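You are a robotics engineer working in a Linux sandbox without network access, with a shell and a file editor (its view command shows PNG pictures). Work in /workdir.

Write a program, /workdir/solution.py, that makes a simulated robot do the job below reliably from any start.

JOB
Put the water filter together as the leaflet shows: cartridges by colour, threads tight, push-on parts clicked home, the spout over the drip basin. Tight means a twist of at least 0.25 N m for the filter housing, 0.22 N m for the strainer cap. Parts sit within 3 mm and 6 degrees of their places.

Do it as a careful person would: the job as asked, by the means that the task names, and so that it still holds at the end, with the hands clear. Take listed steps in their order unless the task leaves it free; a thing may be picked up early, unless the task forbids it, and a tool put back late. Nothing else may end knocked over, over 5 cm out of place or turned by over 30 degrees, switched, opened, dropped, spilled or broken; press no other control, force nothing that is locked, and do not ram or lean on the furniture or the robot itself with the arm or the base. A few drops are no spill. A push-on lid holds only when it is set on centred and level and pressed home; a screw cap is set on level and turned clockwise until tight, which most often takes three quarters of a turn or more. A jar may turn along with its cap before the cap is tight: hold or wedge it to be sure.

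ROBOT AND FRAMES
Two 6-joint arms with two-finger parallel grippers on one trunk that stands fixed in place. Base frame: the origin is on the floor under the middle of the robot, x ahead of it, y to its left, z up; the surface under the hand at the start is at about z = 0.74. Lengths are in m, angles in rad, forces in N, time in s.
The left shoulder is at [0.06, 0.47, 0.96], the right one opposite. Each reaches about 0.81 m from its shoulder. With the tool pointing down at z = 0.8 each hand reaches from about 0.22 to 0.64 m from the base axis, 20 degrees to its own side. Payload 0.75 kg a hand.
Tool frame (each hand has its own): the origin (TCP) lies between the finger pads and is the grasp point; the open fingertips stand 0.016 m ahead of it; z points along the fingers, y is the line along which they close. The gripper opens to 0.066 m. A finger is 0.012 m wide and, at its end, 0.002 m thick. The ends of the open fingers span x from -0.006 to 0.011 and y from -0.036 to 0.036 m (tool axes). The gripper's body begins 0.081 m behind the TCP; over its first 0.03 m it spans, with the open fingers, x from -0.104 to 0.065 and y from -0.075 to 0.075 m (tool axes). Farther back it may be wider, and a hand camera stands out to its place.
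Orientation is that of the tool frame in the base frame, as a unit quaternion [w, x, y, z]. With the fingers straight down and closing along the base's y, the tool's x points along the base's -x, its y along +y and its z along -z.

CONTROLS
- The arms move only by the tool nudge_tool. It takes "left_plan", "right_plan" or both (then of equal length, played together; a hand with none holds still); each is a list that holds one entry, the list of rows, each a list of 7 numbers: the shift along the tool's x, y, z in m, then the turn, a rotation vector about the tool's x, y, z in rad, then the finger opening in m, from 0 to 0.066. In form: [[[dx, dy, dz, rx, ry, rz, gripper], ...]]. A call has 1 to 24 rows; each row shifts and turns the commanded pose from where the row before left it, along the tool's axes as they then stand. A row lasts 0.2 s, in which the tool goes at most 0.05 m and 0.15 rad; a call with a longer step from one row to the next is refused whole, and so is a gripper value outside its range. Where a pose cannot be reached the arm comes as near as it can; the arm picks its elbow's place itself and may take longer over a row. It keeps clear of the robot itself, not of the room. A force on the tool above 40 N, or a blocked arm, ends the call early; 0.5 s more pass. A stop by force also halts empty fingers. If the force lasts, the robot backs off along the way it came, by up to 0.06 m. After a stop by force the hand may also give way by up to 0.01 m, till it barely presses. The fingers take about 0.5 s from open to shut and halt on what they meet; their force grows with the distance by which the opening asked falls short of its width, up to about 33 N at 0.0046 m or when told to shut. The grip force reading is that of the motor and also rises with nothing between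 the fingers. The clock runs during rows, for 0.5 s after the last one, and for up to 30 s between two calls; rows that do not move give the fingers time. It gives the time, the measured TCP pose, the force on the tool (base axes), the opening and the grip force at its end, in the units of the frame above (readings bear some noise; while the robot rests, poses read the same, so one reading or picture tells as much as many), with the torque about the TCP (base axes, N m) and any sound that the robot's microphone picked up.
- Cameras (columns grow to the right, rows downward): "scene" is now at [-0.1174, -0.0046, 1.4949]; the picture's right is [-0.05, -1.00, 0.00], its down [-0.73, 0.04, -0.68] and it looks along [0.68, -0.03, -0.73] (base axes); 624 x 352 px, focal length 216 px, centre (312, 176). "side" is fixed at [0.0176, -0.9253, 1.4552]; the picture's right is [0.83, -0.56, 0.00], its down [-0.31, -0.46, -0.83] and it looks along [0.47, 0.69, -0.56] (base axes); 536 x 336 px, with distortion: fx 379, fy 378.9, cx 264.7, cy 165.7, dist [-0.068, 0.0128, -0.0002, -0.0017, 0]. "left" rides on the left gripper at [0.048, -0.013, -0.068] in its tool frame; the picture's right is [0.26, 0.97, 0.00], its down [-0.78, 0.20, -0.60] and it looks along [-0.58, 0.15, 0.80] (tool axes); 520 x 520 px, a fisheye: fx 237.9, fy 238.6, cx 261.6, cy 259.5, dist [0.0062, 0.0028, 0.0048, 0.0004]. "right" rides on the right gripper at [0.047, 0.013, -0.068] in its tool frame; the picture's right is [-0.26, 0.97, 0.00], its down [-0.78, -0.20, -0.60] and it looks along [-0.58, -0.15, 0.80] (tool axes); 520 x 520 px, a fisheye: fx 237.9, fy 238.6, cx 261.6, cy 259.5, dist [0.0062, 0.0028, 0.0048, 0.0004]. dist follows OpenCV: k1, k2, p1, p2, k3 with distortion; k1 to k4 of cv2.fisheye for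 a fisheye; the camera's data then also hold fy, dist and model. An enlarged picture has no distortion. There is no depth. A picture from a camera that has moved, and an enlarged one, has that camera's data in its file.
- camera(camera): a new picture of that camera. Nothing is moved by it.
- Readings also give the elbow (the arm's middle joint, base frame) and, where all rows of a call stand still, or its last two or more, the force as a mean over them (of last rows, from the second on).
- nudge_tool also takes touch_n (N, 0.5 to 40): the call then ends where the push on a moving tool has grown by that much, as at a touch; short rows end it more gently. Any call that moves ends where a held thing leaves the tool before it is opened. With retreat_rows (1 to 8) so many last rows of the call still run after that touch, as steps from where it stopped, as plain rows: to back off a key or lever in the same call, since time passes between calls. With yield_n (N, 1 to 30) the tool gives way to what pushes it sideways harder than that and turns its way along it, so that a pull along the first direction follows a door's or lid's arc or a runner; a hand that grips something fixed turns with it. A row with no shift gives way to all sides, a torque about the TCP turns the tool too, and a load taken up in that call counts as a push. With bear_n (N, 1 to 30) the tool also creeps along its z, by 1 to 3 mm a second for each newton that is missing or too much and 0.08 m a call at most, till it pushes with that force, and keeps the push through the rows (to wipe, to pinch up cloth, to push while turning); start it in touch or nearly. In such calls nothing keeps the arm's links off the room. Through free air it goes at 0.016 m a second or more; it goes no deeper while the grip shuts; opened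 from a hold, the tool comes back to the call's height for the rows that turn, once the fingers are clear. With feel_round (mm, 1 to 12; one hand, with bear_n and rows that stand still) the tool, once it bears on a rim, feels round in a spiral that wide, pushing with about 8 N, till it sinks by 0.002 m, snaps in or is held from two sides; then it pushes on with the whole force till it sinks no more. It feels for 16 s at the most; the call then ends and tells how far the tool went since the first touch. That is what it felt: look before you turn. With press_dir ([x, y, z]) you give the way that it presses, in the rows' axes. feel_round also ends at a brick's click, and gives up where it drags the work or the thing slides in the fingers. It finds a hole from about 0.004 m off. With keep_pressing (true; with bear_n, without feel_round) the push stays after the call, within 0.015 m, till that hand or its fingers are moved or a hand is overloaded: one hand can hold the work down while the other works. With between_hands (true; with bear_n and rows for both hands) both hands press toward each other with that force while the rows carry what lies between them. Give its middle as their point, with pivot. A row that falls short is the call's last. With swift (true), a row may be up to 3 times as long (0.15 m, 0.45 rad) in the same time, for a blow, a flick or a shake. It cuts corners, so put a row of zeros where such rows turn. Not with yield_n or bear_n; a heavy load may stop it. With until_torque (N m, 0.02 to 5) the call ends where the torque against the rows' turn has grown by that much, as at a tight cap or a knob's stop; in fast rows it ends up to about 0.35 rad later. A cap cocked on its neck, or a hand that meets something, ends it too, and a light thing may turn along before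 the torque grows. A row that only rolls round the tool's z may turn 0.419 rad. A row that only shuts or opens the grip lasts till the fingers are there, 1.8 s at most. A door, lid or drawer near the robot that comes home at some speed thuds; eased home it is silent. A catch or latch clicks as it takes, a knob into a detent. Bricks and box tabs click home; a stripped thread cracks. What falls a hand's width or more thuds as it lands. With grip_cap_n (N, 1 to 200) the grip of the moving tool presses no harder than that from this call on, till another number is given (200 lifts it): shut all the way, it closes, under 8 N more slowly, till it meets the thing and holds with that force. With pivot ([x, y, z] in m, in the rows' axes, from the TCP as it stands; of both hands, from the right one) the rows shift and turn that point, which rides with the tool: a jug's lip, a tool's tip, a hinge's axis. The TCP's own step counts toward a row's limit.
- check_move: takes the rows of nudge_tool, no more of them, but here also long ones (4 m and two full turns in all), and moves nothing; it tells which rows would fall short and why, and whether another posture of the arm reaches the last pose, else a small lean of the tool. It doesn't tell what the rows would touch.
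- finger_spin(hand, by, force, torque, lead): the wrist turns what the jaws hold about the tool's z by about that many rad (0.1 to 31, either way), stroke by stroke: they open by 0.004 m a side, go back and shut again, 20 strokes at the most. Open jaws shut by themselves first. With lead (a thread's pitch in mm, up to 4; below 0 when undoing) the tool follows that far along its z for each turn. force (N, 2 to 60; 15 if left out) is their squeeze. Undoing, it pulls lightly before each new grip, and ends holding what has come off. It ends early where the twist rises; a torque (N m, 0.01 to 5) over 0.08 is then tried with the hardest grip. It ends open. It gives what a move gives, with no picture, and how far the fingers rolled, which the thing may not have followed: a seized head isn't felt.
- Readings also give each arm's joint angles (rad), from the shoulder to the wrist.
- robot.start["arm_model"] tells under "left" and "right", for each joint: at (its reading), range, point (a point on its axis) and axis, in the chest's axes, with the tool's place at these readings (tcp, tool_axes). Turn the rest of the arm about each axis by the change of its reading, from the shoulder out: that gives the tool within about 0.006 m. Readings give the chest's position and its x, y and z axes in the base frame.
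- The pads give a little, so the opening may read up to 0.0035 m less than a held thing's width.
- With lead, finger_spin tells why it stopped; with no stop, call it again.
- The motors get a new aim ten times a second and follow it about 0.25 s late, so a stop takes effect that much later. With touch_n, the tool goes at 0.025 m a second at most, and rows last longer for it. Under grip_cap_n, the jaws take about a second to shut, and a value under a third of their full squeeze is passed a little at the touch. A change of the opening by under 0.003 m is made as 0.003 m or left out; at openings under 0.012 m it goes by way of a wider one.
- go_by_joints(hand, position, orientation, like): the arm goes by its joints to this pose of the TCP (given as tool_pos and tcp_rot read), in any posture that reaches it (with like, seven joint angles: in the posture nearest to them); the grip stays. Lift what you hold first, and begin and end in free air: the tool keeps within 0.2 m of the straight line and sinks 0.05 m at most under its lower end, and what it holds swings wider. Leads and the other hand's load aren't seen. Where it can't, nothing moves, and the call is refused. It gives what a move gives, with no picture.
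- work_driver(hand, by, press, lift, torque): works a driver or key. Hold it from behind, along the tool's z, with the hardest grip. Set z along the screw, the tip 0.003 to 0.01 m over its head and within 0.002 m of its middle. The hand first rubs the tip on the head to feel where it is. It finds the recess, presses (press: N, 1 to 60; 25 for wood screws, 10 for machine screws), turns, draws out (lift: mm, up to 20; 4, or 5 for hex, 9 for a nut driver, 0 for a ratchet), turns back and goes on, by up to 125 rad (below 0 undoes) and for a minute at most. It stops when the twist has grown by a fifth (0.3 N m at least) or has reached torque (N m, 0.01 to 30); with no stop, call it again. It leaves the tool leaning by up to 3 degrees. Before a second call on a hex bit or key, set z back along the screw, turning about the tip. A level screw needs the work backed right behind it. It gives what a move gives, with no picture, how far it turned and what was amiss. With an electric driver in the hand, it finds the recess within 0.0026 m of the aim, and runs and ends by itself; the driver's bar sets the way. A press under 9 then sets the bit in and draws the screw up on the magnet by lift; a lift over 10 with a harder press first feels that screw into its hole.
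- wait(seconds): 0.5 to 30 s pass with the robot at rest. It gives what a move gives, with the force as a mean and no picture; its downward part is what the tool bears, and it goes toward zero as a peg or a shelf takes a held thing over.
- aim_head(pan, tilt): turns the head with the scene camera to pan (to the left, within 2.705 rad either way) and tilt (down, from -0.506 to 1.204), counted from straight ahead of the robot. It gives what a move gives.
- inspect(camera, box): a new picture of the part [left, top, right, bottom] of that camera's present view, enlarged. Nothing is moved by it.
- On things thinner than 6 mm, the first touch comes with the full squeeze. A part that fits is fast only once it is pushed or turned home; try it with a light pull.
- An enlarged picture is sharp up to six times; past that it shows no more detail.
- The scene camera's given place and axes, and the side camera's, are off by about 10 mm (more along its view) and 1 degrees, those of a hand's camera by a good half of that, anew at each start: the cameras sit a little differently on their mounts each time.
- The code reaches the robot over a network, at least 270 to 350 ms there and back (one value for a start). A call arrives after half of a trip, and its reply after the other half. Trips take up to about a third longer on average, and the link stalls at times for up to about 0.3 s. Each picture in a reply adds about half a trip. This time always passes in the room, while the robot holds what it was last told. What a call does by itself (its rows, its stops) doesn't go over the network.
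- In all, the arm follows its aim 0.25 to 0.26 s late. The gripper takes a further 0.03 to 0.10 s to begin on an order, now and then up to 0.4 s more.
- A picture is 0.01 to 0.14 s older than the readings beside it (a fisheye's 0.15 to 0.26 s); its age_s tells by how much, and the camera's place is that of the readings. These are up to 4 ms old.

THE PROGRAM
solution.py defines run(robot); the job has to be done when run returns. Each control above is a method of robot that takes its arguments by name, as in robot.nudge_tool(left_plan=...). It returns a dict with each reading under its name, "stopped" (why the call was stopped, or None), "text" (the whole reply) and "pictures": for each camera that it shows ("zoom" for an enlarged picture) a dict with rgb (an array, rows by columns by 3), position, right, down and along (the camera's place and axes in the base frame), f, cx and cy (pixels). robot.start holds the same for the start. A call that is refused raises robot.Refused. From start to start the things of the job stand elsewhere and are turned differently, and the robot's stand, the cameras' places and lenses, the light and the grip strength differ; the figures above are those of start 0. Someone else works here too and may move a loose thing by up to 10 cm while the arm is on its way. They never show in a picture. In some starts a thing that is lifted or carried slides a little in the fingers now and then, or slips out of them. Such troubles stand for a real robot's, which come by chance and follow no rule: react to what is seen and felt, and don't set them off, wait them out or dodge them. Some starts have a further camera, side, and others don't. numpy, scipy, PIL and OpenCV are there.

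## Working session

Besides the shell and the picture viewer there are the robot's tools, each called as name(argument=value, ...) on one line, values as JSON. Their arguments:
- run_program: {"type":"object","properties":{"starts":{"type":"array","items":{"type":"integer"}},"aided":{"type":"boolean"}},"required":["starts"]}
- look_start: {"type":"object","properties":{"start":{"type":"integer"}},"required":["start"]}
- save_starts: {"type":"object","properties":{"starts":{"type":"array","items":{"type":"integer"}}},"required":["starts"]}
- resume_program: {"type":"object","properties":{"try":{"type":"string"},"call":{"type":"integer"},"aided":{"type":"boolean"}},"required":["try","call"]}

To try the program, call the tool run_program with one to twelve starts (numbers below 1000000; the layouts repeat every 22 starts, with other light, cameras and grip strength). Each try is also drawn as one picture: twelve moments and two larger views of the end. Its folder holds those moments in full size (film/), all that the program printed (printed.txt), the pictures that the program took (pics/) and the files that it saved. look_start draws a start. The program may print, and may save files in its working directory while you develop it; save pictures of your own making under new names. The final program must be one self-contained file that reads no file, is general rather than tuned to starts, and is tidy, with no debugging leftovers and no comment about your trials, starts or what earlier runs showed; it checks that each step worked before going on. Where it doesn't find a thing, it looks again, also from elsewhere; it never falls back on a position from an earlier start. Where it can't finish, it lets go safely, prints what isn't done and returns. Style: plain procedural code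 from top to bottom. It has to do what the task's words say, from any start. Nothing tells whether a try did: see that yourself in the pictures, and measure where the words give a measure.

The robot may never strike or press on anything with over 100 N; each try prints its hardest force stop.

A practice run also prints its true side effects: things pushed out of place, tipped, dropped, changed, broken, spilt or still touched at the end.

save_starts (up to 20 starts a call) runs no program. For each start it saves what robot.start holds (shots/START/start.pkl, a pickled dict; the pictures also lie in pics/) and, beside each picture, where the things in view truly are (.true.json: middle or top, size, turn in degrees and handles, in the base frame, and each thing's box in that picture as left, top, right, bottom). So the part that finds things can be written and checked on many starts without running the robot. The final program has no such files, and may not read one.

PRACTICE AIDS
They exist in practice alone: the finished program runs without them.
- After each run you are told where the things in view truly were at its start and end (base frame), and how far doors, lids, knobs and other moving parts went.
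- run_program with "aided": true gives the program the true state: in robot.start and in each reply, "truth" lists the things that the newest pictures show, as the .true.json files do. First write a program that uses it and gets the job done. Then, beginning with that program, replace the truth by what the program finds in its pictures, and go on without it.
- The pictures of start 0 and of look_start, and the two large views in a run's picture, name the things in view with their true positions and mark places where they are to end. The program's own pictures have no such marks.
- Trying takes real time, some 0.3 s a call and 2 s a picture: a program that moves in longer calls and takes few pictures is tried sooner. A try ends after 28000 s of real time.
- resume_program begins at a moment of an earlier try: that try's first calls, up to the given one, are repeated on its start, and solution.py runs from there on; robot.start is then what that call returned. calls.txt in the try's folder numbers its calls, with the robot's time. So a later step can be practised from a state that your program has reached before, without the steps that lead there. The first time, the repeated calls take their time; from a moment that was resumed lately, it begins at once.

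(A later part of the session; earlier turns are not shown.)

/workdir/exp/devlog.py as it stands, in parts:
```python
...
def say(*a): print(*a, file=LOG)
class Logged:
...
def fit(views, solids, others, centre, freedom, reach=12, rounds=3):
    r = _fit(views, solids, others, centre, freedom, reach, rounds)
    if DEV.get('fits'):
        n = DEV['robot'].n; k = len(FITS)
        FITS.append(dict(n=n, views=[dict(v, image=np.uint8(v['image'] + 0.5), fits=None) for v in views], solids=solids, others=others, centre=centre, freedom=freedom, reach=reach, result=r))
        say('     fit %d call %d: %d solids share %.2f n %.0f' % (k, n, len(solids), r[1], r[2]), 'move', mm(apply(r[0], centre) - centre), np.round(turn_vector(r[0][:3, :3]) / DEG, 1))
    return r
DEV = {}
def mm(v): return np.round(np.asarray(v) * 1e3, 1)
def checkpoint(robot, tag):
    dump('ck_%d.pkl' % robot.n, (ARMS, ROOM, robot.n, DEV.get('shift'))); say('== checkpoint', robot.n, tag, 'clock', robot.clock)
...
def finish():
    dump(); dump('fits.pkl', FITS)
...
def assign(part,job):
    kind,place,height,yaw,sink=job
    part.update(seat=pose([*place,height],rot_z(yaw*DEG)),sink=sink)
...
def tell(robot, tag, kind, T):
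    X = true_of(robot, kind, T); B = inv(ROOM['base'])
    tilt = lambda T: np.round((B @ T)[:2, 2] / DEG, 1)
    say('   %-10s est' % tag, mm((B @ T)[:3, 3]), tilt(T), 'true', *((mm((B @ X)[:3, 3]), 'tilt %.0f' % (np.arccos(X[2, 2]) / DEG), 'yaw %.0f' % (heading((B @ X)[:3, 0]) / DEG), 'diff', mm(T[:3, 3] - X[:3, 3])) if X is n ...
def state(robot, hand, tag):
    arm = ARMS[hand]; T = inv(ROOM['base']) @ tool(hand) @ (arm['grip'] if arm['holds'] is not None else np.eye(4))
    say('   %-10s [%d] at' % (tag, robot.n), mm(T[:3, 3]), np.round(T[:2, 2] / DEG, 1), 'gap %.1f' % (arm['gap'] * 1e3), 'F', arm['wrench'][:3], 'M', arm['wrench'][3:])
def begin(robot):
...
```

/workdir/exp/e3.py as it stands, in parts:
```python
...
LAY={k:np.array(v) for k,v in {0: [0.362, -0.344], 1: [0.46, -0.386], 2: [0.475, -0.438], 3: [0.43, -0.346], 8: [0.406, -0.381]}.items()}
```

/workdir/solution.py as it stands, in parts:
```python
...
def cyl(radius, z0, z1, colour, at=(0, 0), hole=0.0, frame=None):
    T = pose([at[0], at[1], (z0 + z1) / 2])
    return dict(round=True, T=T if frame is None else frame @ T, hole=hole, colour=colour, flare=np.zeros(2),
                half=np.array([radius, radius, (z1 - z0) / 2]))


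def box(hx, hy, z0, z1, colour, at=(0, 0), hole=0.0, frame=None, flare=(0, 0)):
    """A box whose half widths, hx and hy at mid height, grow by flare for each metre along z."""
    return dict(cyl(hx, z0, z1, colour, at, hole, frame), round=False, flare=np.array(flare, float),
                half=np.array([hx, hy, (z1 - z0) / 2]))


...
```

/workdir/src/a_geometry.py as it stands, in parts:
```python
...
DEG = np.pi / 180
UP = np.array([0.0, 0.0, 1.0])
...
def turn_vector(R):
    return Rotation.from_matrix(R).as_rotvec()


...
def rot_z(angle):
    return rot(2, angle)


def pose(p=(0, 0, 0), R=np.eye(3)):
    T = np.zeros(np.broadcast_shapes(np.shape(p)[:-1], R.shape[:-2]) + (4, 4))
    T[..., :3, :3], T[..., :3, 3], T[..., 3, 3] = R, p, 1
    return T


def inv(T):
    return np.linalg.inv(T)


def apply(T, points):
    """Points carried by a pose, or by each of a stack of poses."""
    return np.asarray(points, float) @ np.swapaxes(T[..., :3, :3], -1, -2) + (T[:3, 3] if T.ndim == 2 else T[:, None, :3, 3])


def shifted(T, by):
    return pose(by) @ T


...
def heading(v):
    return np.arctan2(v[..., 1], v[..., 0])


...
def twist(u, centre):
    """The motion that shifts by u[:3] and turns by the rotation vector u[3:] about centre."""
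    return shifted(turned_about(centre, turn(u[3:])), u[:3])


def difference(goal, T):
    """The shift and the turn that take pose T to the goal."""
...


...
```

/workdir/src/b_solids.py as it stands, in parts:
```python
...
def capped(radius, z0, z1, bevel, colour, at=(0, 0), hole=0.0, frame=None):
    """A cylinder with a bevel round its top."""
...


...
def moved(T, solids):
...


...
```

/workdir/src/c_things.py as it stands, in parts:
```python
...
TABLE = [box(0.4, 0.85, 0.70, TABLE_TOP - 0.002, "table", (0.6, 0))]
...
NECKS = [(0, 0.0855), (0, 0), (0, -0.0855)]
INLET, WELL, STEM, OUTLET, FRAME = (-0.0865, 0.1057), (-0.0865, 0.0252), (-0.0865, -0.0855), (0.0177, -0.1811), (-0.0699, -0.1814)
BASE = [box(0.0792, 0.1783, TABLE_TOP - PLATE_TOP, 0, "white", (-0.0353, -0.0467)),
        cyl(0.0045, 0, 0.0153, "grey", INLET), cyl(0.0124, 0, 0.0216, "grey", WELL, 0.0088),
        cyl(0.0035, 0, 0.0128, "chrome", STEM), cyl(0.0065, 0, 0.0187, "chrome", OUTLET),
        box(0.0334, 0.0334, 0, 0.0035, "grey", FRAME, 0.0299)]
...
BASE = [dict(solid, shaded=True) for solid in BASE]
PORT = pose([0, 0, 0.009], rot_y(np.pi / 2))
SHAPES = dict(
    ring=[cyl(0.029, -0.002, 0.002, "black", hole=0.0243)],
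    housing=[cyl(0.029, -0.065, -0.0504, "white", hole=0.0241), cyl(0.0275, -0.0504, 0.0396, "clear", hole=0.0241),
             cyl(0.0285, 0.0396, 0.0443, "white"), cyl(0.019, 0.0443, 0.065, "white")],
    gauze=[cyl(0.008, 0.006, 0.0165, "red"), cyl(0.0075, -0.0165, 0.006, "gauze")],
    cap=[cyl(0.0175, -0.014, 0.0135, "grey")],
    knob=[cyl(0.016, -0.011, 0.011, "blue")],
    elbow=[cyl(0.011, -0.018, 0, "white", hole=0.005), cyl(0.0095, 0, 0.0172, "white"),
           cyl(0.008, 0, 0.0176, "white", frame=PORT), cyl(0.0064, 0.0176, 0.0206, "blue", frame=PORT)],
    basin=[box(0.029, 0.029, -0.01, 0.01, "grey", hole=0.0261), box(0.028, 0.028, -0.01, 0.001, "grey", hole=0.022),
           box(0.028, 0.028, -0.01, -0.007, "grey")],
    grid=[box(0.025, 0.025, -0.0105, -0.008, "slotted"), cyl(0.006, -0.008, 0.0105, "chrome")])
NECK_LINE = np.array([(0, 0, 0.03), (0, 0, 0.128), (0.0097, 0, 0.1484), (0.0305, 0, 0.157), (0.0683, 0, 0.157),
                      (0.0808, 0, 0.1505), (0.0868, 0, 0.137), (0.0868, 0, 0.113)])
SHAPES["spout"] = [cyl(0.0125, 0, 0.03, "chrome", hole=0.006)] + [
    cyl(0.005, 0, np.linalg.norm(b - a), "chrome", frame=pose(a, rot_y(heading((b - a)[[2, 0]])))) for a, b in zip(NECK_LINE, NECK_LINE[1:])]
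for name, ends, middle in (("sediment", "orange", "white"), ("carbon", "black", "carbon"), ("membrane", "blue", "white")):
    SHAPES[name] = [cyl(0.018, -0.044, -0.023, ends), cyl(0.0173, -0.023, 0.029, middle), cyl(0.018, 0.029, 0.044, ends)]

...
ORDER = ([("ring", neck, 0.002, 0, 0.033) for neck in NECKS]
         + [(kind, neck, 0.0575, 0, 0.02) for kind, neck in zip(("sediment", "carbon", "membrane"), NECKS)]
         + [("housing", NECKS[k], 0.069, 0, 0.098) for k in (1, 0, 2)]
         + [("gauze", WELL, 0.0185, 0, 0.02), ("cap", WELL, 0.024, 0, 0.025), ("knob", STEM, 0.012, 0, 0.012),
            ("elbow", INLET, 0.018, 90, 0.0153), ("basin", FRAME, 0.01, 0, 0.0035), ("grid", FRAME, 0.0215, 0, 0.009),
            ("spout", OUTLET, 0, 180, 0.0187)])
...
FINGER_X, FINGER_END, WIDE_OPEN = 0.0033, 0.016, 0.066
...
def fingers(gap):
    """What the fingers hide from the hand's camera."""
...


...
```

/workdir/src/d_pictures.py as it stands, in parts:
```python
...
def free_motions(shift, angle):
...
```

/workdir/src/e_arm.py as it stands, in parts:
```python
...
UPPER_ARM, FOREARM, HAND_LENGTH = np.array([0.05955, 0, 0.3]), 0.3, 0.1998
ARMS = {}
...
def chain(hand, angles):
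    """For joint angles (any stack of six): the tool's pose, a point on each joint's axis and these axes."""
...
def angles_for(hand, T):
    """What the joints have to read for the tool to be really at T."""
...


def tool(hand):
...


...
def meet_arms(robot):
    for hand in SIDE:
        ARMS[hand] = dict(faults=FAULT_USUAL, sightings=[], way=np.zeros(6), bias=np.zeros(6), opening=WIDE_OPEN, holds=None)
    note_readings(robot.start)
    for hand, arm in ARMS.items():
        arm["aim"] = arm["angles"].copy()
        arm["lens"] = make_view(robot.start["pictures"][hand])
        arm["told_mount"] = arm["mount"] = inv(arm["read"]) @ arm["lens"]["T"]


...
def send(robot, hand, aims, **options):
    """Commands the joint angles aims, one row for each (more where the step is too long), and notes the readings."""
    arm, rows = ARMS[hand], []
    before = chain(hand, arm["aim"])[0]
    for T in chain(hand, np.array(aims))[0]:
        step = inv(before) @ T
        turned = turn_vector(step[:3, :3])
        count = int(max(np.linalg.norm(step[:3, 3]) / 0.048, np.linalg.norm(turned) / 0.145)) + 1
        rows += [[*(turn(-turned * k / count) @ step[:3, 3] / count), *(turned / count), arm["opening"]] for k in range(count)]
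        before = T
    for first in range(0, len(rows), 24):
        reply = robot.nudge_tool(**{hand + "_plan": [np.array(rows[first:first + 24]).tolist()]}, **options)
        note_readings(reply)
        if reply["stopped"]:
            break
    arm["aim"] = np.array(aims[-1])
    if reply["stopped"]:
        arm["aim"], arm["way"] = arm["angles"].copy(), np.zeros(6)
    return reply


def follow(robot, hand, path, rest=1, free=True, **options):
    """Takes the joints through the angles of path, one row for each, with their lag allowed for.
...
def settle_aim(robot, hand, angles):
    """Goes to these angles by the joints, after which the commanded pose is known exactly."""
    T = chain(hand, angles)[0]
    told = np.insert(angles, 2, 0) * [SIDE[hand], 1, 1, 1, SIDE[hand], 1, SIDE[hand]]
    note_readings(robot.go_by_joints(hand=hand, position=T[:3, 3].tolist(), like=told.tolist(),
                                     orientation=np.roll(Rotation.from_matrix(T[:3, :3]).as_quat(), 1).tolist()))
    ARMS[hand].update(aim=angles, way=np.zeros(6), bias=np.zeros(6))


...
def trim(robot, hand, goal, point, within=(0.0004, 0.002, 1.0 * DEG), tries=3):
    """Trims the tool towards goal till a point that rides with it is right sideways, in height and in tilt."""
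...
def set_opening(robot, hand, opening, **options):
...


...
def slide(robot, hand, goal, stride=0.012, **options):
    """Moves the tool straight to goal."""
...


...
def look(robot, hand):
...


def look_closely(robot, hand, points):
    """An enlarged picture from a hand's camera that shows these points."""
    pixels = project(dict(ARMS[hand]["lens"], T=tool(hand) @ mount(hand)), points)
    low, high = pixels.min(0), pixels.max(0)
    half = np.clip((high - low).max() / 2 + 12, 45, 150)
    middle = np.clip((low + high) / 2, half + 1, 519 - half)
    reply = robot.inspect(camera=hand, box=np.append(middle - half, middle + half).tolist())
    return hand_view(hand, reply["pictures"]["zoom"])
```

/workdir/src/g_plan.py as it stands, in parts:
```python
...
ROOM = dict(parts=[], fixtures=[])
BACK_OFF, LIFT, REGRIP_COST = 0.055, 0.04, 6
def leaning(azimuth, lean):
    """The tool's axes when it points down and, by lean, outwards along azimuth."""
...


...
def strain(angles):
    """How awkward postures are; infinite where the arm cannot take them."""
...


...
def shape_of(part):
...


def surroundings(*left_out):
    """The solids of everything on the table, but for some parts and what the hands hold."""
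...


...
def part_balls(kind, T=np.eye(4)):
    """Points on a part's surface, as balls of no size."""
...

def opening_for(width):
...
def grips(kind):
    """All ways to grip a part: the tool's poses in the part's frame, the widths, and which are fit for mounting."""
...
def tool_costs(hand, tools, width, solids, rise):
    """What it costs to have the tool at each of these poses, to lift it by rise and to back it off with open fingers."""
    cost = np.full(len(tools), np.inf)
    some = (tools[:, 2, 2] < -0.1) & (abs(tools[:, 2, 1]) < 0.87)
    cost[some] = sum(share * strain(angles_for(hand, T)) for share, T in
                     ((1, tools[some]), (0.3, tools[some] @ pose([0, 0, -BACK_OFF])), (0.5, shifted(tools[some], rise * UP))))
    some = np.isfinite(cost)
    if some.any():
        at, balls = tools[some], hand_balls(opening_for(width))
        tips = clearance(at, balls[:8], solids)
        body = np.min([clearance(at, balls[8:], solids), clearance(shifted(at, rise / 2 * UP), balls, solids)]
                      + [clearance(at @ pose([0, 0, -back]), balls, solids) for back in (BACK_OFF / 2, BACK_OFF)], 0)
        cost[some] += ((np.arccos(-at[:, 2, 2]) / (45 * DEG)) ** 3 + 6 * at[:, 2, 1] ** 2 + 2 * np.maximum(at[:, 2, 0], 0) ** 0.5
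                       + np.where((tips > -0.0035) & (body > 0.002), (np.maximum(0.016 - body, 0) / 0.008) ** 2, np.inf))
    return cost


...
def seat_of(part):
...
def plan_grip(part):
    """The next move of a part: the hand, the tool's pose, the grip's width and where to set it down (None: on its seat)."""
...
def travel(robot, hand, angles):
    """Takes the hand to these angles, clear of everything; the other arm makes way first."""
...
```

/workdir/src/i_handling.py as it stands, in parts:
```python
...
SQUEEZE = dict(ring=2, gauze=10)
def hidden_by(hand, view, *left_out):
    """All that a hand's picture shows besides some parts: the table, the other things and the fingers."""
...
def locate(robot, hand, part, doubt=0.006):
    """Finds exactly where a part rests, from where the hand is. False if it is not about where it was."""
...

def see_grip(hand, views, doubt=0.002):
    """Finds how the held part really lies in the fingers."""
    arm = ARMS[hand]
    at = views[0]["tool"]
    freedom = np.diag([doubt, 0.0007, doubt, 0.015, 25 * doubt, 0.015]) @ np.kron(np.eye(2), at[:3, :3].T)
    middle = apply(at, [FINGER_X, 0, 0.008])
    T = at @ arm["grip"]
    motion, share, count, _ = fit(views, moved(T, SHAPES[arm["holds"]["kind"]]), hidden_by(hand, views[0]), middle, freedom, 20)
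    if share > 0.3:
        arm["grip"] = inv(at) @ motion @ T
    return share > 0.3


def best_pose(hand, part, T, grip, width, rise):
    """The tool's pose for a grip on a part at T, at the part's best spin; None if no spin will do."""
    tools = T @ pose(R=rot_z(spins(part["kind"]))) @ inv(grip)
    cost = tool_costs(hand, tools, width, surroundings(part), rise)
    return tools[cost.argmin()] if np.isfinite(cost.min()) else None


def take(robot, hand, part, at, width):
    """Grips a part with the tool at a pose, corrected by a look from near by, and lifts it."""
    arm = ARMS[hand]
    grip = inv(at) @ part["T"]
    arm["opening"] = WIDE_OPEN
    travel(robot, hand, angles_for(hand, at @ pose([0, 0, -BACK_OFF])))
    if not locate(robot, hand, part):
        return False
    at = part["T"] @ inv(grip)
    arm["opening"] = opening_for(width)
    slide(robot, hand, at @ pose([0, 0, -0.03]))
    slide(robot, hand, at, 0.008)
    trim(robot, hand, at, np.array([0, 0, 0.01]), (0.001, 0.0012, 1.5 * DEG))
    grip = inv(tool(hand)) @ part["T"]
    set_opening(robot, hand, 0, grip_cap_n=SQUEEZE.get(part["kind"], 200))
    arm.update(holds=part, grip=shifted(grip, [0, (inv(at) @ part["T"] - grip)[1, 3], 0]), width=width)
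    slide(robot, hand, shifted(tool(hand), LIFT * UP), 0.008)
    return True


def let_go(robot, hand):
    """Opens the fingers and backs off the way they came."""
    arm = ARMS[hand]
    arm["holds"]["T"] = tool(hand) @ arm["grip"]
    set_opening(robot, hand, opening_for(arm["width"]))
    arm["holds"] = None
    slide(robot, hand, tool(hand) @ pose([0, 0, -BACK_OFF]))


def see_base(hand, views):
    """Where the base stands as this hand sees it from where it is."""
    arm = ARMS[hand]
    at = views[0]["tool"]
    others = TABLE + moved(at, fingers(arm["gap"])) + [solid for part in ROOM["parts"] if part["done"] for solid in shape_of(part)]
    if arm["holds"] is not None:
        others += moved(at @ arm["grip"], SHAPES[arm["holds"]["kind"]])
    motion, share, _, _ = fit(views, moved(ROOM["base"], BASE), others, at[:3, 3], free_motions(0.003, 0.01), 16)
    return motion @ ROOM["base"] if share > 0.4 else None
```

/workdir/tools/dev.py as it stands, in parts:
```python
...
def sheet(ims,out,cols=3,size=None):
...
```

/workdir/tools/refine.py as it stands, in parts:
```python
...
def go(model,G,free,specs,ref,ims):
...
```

View /workdir/view/a.png

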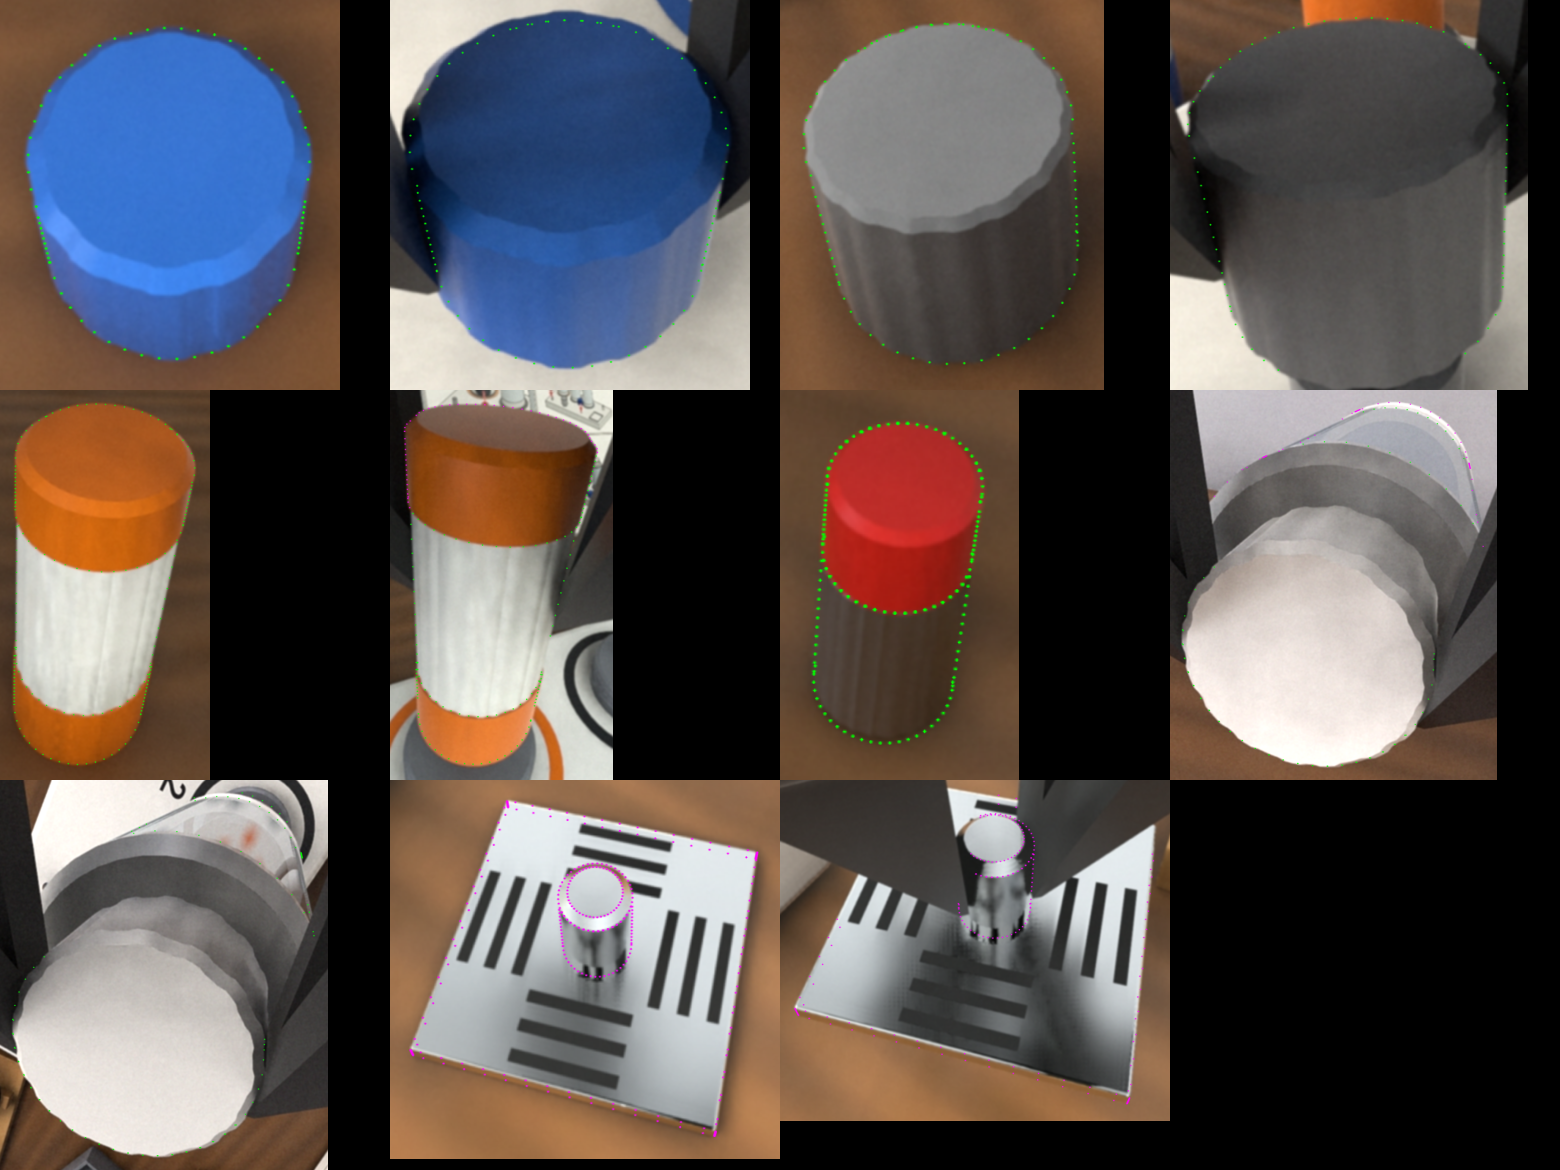

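```bash
cd /workdir && cat > tools/refine2.py <<'E'
exec(open('/workdir/tools/refine.py').read())
ims=[]
def grid(g): return [box(0.025,0.025,-0.0105,g['t'],'chrome')]+capped(0.006,g['t'],0.0105,0.0015,'chrome')+[box(g['w'],g['l'],g['t'],g['t']+0.0001,'black',(g['x0']+k*g['dx'],0),frame=pose(R=rot_z(a*np.pi/2))) for a in range(4) for k in range(3)]
go(grid,dict(t=-0.008,w=0.001,l=0.009,x0=0.0115,dx=0.0045),['t','w','l','x0','dx'],['012_3:10:0','012_3:14:1','012_3:11:1'],-0.00925,ims)
def knob(g): return capped(g['r'],-0.011,g['top'],g['b'],'blue')
go(knob,dict(r=0.0156,b=0.003,top=0.011),['top'],['012_1:25:1','012_1:22:1','012_1:21:0','012_1:28:0','012_8:6:0','012_8:7:1','012_8:10:1','012_8:13:0'],0,ims)
sheet(ims,'view/a.png',4,390)
E
python3 tools/refine2.py
```

```text
grid {'t': -0.0073, 'w': 0.001, 'l': 0.0087, 'x0': 0.0115, 'dx': 0.0048} [np.float64(0.78), np.float64(0.68), np.float64(0.31)]
knob {'r': 0.0156, 'b': 0.003, 'top': 0.0116} [np.float64(0.55), np.float64(0.61), np.float64(0.74), np.float64(0.47), np.float64(0.71), np.float64(0.44), np.float64(0.32), np.float64(0.73)]
```

View /workdir/view/a.png

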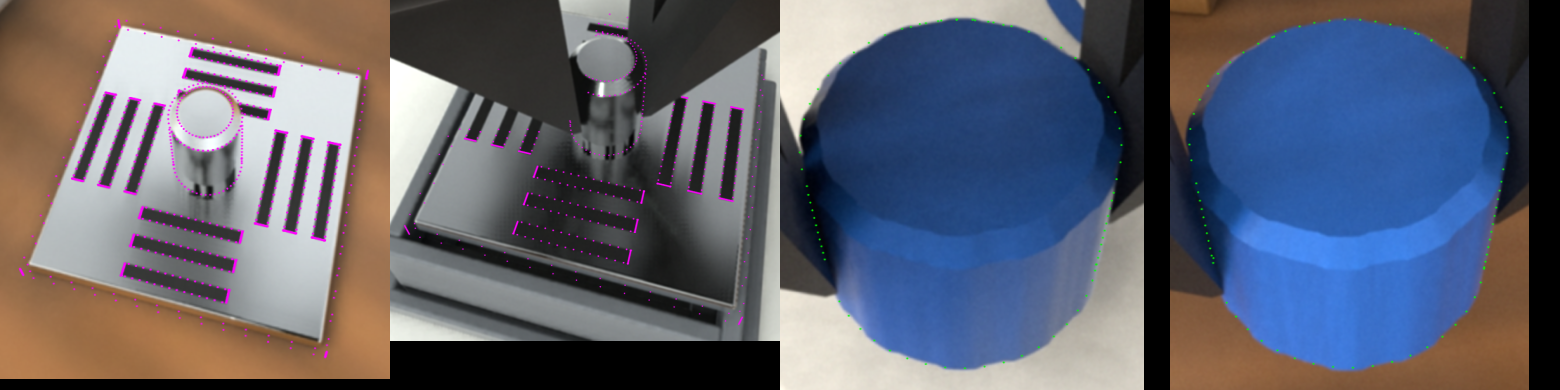

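```bash
cd /workdir && python3 - <<'E'
p='src/c_things.py'; s=open(p).read()
a=s.index('SHAPES = dict('); b=s.index('NECK_LINE')
s=s[:a]+'''SHAPES = dict(
    ring=[cyl(0.029, -0.002, 0.002, "black", hole=0.0243)],
    housing=[cyl(0.029, -0.065, -0.051, "white", hole=0.0241), cyl(0.0278, -0.051, 0.04, "clear", hole=0.0241),
             *capped(0.0285, 0.04, 0.045, 0.002, "white"), *capped(0.0188, 0.045, 0.065, 0.0013, "white")],
    gauze=[*capped(0.008, 0.006, 0.0165, 0.0008, "red"), cyl(0.0079, -0.0165, 0.006, "gauze")],
    cap=capped(0.0171, -0.014, 0.014, 0.0018, "grey"),
    knob=capped(0.0156, -0.011, 0.0113, 0.003, "blue"),
    elbow=[cyl(0.011, -0.018, 0, "white", hole=0.005), *capped(0.0095, 0, 0.018, 0.002, "white"),
           cyl(0.008, 0, 0.0176, "white", frame=PORT), cyl(0.0064, 0.0176, 0.0206, "blue", frame=PORT)],
    basin=[box(0.029, 0.029, -0.01, 0.01, "grey", hole=0.0261), box(0.028, 0.028, -0.01, 0.001, "grey", hole=0.022),
           box(0.028, 0.028, -0.01, -0.007, "grey")],
    grid=[box(0.025, 0.025, -0.0105, -0.0075, "slotted"), *capped(0.006, -0.0075, 0.0105, 0.0015, "chrome")]
    + [box(0.001, 0.009, -0.0075, -0.0074, "black", (x, 0), frame=pose(R=rot_z(k * np.pi / 2))) for k in range(4) for x in (0.012, 0.017, 0.022)])
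'''+s[b:]
s=s.replace('''[cyl(0.018, -0.044, -0.023, ends), cyl(0.0173, -0.023, 0.029, middle), cyl(0.018, 0.029, 0.044, ends)]''','''[cyl(0.018, -0.044, -0.022, ends), cyl(0.0176, -0.022, 0.0286, middle), *capped(0.018, 0.0286, 0.044, 0.0018, ends)]''')
s=s.replace('''(kind, neck, 0.0575, 0, 0.02)''','''(kind, neck, 0.0585, 0, 0.019)''').replace('''("housing", NECKS[k], 0.069, 0, 0.098)''','''("housing", NECKS[k], 0.069, 0, 0.099)''')
s=s.replace('''("cap", WELL, 0.024, 0, 0.025), ("knob", STEM, 0.012, 0, 0.012)''','''("cap", WELL, 0.027, 0, 0.022), ("knob", STEM, 0.011, 0, 0.013)''')
s=s.replace('''cyl(0.0125, 0, 0.03, "chrome", hole=0.006)] + [''','''cyl(0.0125, 0, 0.028, "chrome", hole=0.006), cyl(0.0125, 0.028, 0.031, "chrome", top=0.0095)] + [''')
open(p,'w').write(s)

p='src/e_arm.py'; s=open(p).read()
s=s.replace('''    arm["aim"] = np.array(aims[-1])
    if reply["stopped"]:
        arm["aim"], arm["way"] = arm["angles"].copy(), np.zeros(6)
    return reply
''','''    arm["aim"] = np.array(aims[-1])
    if reply["stopped"] or "bear_n" in options or "out of reach" in reply["text"]:
        arm.update(aim=arm["angles"].copy(), way=np.zeros(6), bias=np.zeros(6), unsure=True)
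    return reply
''')
s=s.replace('''    ARMS[hand].update(aim=angles, way=np.zeros(6), bias=np.zeros(6))''','''    ARMS[hand].update(aim=angles, way=np.zeros(6), bias=np.zeros(6), unsure=False)''')
s=s.replace("opening=WIDE_OPEN, holds=None)","opening=WIDE_OPEN, holds=None, unsure=True)")
s=s.replace("half = np.clip((high - low).max() / 2 + 12, 45, 150)","half = np.clip((high - low).max() / 2 + 12, 105, 150)")
open(p,'w').write(s)

p='src/i_handling.py'; s=open(p).read()
a=s.index('def see_grip'); b=s.index('def best_pose')
s=s[:a]+'''def see_grip(hand, views):
    """Finds how the held part lies in the fingers: about as it was taken unless the pictures show that it has slid."""
    arm = ARMS[hand]
    at = views[0]["tool"]
    solids, others = moved(at @ arm["grip"], SHAPES[arm["holds"]["kind"]]), hidden_by(hand, views[0])
    in_tool = np.kron(np.eye(2), at[:3, :3].T)
    fits = [fit(views, solids, others, apply(at, [FINGER_X, 0, 0.008]), np.diag(spread) @ in_tool, reach) for spread, reach in
            (([0.001, 0.0005, 0.001, 0.003, 0.005, 0.005], 10), ([0.004, 0.0007, 0.004, 0.02, 0.12, 0.03], 32))]
    motion, share, _, _ = fits[fits[1][1] > 1.15 * fits[0][1] + 0.02]
    if share > 0.3:
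        arm["grip"] = inv(at) @ motion @ at @ arm["grip"]
    return share > 0.3


'''+s[b:]
s=s.replace('''    grip = inv(tool(hand)) @ part["T"]
    set_opening(robot, hand, 0, grip_cap_n=SQUEEZE.get(part["kind"], 200))
    arm.update(holds=part, grip=shifted(grip, [0, (inv(at) @ part["T"] - grip)[1, 3], 0]), width=width)
''','''    set_opening(robot, hand, 0, grip_cap_n=SQUEEZE.get(part["kind"], 200))
    missed = difference(inv(tool(hand)) @ at, np.eye(4)) * [1, 0, 1, 0, 1, 0]
    arm.update(holds=part, grip=twist(missed, np.zeros(3)) @ grip, width=width)
''')
s=s.replace('''    slide(robot, hand, tool(hand) @ pose([0, 0, -BACK_OFF]))
''','''    slide(robot, hand, tool(hand) @ pose([0, 0, -BACK_OFF]))
    if arm["unsure"]:
        settle_aim(robot, hand, arm["angles"].copy())
''')
a=s.index('def see_base')
s=s[:a]+'''def see_base(hand, views):
    """Where the base, with what is on it by now, stands as this hand sees it from where it is."""
    arm = ARMS[hand]
    at = views[0]["tool"]
    solids = moved(ROOM["base"], BASE) + [solid for part in ROOM["parts"] if part["done"] and part["kind"] == "basin" for solid in shape_of(part)]
    others = TABLE + moved(at, fingers(arm["gap"])) + [solid for part in ROOM["parts"] if part["done"] and part["kind"] != "basin" for solid in shape_of(part)]
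    if arm["holds"] is not None:
        others += moved(at @ arm["grip"], SHAPES[arm["holds"]["kind"]])
    motion, share, _, _ = fit(views, solids, others, at[:3, 3], free_motions(0.002, 0.006), 16)
    return motion if share > 0.4 else np.eye(4)
'''
open(p,'w').write(s)
E
cat > src/j_mounting.py <<'E'
# ---------------------------------------------------------------- mounting a held part

PRESS_FORCE, TIGHT_TWIST = 28, 0.4


def held_pose(hand):
    return tool(hand) @ ARMS[hand]["grip"]


def foot_of(kind):
    return part_balls(kind)[:, 2].min() * UP


def line_up(robot, hand, seat, height):
    """Holds the part this far over its seat, going by pictures that show both. Returns the seat as the hand sees it."""
    arm = ARMS[hand]
    kind = arm["holds"]["kind"]
    views = [look(robot, hand), look_closely(robot, hand, apply(held_pose(hand), part_balls(kind)[:, :3]))]
    see_grip(hand, views)
    seen = see_base(hand, views) @ seat
    goal = shifted(seen @ inv(arm["grip"]), height * UP)
    if np.linalg.norm(difference(goal, tool(hand))[:3]) > 0.003:
        slide(robot, hand, goal, 0.006)
    trim(robot, hand, goal, apply(arm["grip"], foot_of(kind)))
    return seen


def height_over(hand, seen):
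    return (held_pose(hand) - seen)[2, 3]


def press(robot, hand, force, **options):
    """Presses straight down with what the hand holds."""
    down = (tool(hand)[:3, :3].T @ -UP).tolist()
    return send(robot, hand, [ARMS[hand]["aim"]] * (3 if options else 12), bear_n=force, press_dir=down, **options)


def strokes(hand, part, T):
    """The widest swing about a screwed part that a hand can make: the tool's poses along it, clockwise."""
    tools, widths, for_mounting = grips(part["kind"])
    solids, best = surroundings(part), (0, None)
    for grip, width in zip(tools[for_mounting], widths[for_mounting]):
        swing = T @ pose(R=rot_z(np.arange(360, -360, -5) * DEG)) @ grip
        cost = np.tile(tool_costs(hand, swing[:72], width, solids, 0.01), 2)
        smooth = abs(np.diff(angles_for(hand, swing), axis=0)).max(1) < 0.3
        first = 0
        for k in range(1, len(swing)):
            if not (cost[k] < 6 and cost[k - 1] < 6 and smooth[k - 1]):
                first = k
            first = max(first, k - 30)
            worth = (k - first) / (1 + 0.1 * cost[first:k + 1].mean())
            if worth > best[0]:
                best = (worth, swing[first:k + 1])
    return best[1]
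E
cat > exp/e4.py <<'E'
def body_map(robot):
    import re
    hand = 'right'
    for lean, az in ((0, 0), (45, 0), (45, -40)):
        for z in (0.84, 0.93, 1.05, 1.18):
            line = 'lean %d az %d wrist z %.2f:' % (lean, az, z)
            for y in (-0.35, -0.25, -0.15, -0.05, 0.03):
                R = leaning(az * DEG, lean * DEG)
                Ts = [chain(hand, ARMS[hand]['aim'])[0]] + [pose(np.array(w) + HAND_LENGTH * R[:, 2], R) for w in ([0.36, -0.35, 1.1], [0.33, y, z], [-0.05, y, z])]
                rows = [[*(inv(a) @ b)[:3, 3], *turn_vector((inv(a) @ b)[:3, :3]), 0.066] for a, b in zip(Ts, Ts[1:])]
                t = robot.check_move(right_plan=[np.array(rows).tolist()])['text']
                m = re.findall(r'row (\d+): ([^;]*); short by ([\d.]+)', t)
                if not DEV.get('shown'): say(t); DEV['shown'] = bool(m)
                line += '  y%.2f ' % y + ('r%s %s %.3f' % (m[0][0], m[0][1][-12:], float(m[0][2]) - 0.05) if m else 'free')
            say(line)
def screw(robot, hand, part, seen):
    arm = ARMS[hand]; kind = part['kind']
    for k in range(8):
        swing = strokes(hand, part, seen)
        say('   stroke', len(swing) * 5 - 5, 'deg lean %.0f' % (np.arccos(-swing[0][2, 2]) / DEG), 'az %.0f' % (heading(swing[0][:3, 2]) / DEG))
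        arm['opening'] = opening_for(arm['width'])
        if k == 0:
            travel(robot, hand, angles_for(hand, swing[0] @ pose([0, 0, -0.03]))); slide(robot, hand, swing[0], 0.008)
        else:
            follow(robot, hand, angles_for(hand, swing[:DEV['reached']:][::-1]))
        trim(robot, hand, swing[0], np.zeros(3), (0.001, 0.0015, 1.5 * DEG))
        set_opening(robot, hand, 0, grip_cap_n=200); state(robot, hand, 'gripped')
        R0 = tool(hand)[:3, :3]
        for piece in np.array_split(swing[1:], 3):
            r = follow(robot, hand, angles_for(hand, shifted(piece, -0.003 * UP)), free=False, until_torque=TIGHT_TWIST, rest=0)
            state(robot, hand, 'turn %.0f' % (turn_vector(tool(hand)[:3, :3] @ R0.T)[2] / DEG)); tell(robot, '', kind, seen)
            if r['stopped']: break
        DEV['reached'] = 1 + int(np.argmin([np.linalg.norm(difference(T, tool(hand))[3:]) for T in swing]))
        set_opening(robot, hand, opening_for(arm['width']))
        if r['stopped']: break
    slide(robot, hand, tool(hand) @ pose([0, 0, -BACK_OFF])); settle_aim(robot, hand, arm['angles'].copy())
def do_part(robot, part):
    kind = part['kind']
    for k in range(3):
        plan = plan_grip(part)
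        if plan is None: say('no plan'); return
        hand, at, width, place = plan; arm = ARMS[hand]
        say(kind, hand, 'width', width, 'lean %.0f' % (np.arccos(-at[2, 2]) / DEG), 'via', None if place is None else place[:3, 3])
        if not take(robot, hand, part, at, width): say('not found'); return
        tell(robot, 'lifted', kind, held_pose(hand)); state(robot, hand, 'lifted')
        if place is None: break
        goal = best_pose(hand, part, place, arm['grip'], width, LIFT)
        if goal is None: say('no pose'); return
        travel(robot, hand, angles_for(hand, shifted(goal, LIFT * UP)))
        if kind != 'ring': see_grip(hand, [look(robot, hand)])
        goal = best_pose(hand, part, place, arm['grip'], width, LIFT)
        slide(robot, hand, shifted(goal, 0.006 * UP))
        slide(robot, hand, shifted(goal, -0.003 * UP), 0.003, free=False); state(robot, hand, 'down')
        let_go(robot, hand); locate(robot, hand, part, 0.003); tell(robot, 'set down', kind, part['T'])
    rise = part['sink'] + 0.012
    goal = best_pose(hand, part, seat_of(part), arm['grip'], width, rise)
    if goal is None: say('no pose'); return
    travel(robot, hand, angles_for(hand, shifted(goal, rise * UP)))
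    seat = goal @ arm['grip']
    for h in dict(ring=(0.021, 0.018), housing=(0.103, 0.02, 0.016)).get(kind, (part['sink'] + 0.004, part['sink'] + 0.003)):
        seen = line_up(robot, hand, seat, h); say('   seen off', mm(seen[:3, 3] - seat[:3, 3])); tell(robot, 'hover', kind, held_pose(hand))
    checkpoint(robot, 'hover ' + kind)
    goal = seen @ inv(arm['grip'])
    slide(robot, hand, shifted(goal, -0.003 * UP), 0.002, free=False); state(robot, hand, 'down'); tell(robot, 'down', kind, held_pose(hand))
    if height_over(hand, seen) > 0.005 and kind != 'ring':
        press(robot, hand, 8, feel_round=2); state(robot, hand, 'felt'); tell(robot, 'felt', kind, held_pose(hand))
    if kind in ('sediment', 'carbon', 'membrane', 'knob', 'elbow', 'spout'):
        press(robot, hand, PRESS_FORCE); state(robot, hand, 'pressed'); tell(robot, 'pressed', kind, held_pose(hand))
    checkpoint(robot, 'down ' + kind)
    let_go(robot, hand)
    locate(robot, hand, part, 0.003); tell(robot, 'end', kind, part['T']); part['done'] = True
    if kind in ('cap', 'housing'):
        checkpoint(robot, 'screw ' + kind)
        screw(robot, hand, part, pose([*seen[:2, 3], part['T'][2, 3]])); locate(robot, hand, part, 0.003); tell(robot, 'screwed', kind, part['T'])
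def run(robot):
    robot = DEV['robot'] = Logged(robot)
    try:
        begin(robot); DEV['fits'] = True
        y = ROOM['board'][:2, 3] - DEV['shift'][:2]
        lay = min(LAY, key=lambda k: np.linalg.norm(LAY[k] - y))
        if lay == 0: body_map(robot)
        for j in {0: [0, 2], 1: [9, 10, 11], 2: [1, 4, 6], 3: [13, 14, 0, 3, 7], 8: [12, 5, 11]}[lay]:
            c = [p for p in ROOM['parts'] if p['kind'] == ORDER[j][0] and not p['done']]
            if not c: continue
            assign(c[0], ORDER[j]); do_part(robot, c[0]); checkpoint(robot, 'done')
    finally:
        finish()
E
tail -1 exp/e3.py >> exp/e4.py
python3 - <<'E'
p='/workdir/src/g_plan.py'; s=open(p).read()
s=s.replace('''    cost[some] = sum(share * strain(angles_for(hand, T)) for share, T in''','''    some &= (tools[:, :3, 3] - HAND_LENGTH * tools[:, :3, 2])[:, 0] > 0.26
    cost[some] = sum(share * strain(angles_for(hand, T)) for share, T in''')
open(p,'w').write(s)
E
python3 tools/build.py exp/devlog.py exp/e4.py
```

```text
1456 lines
```

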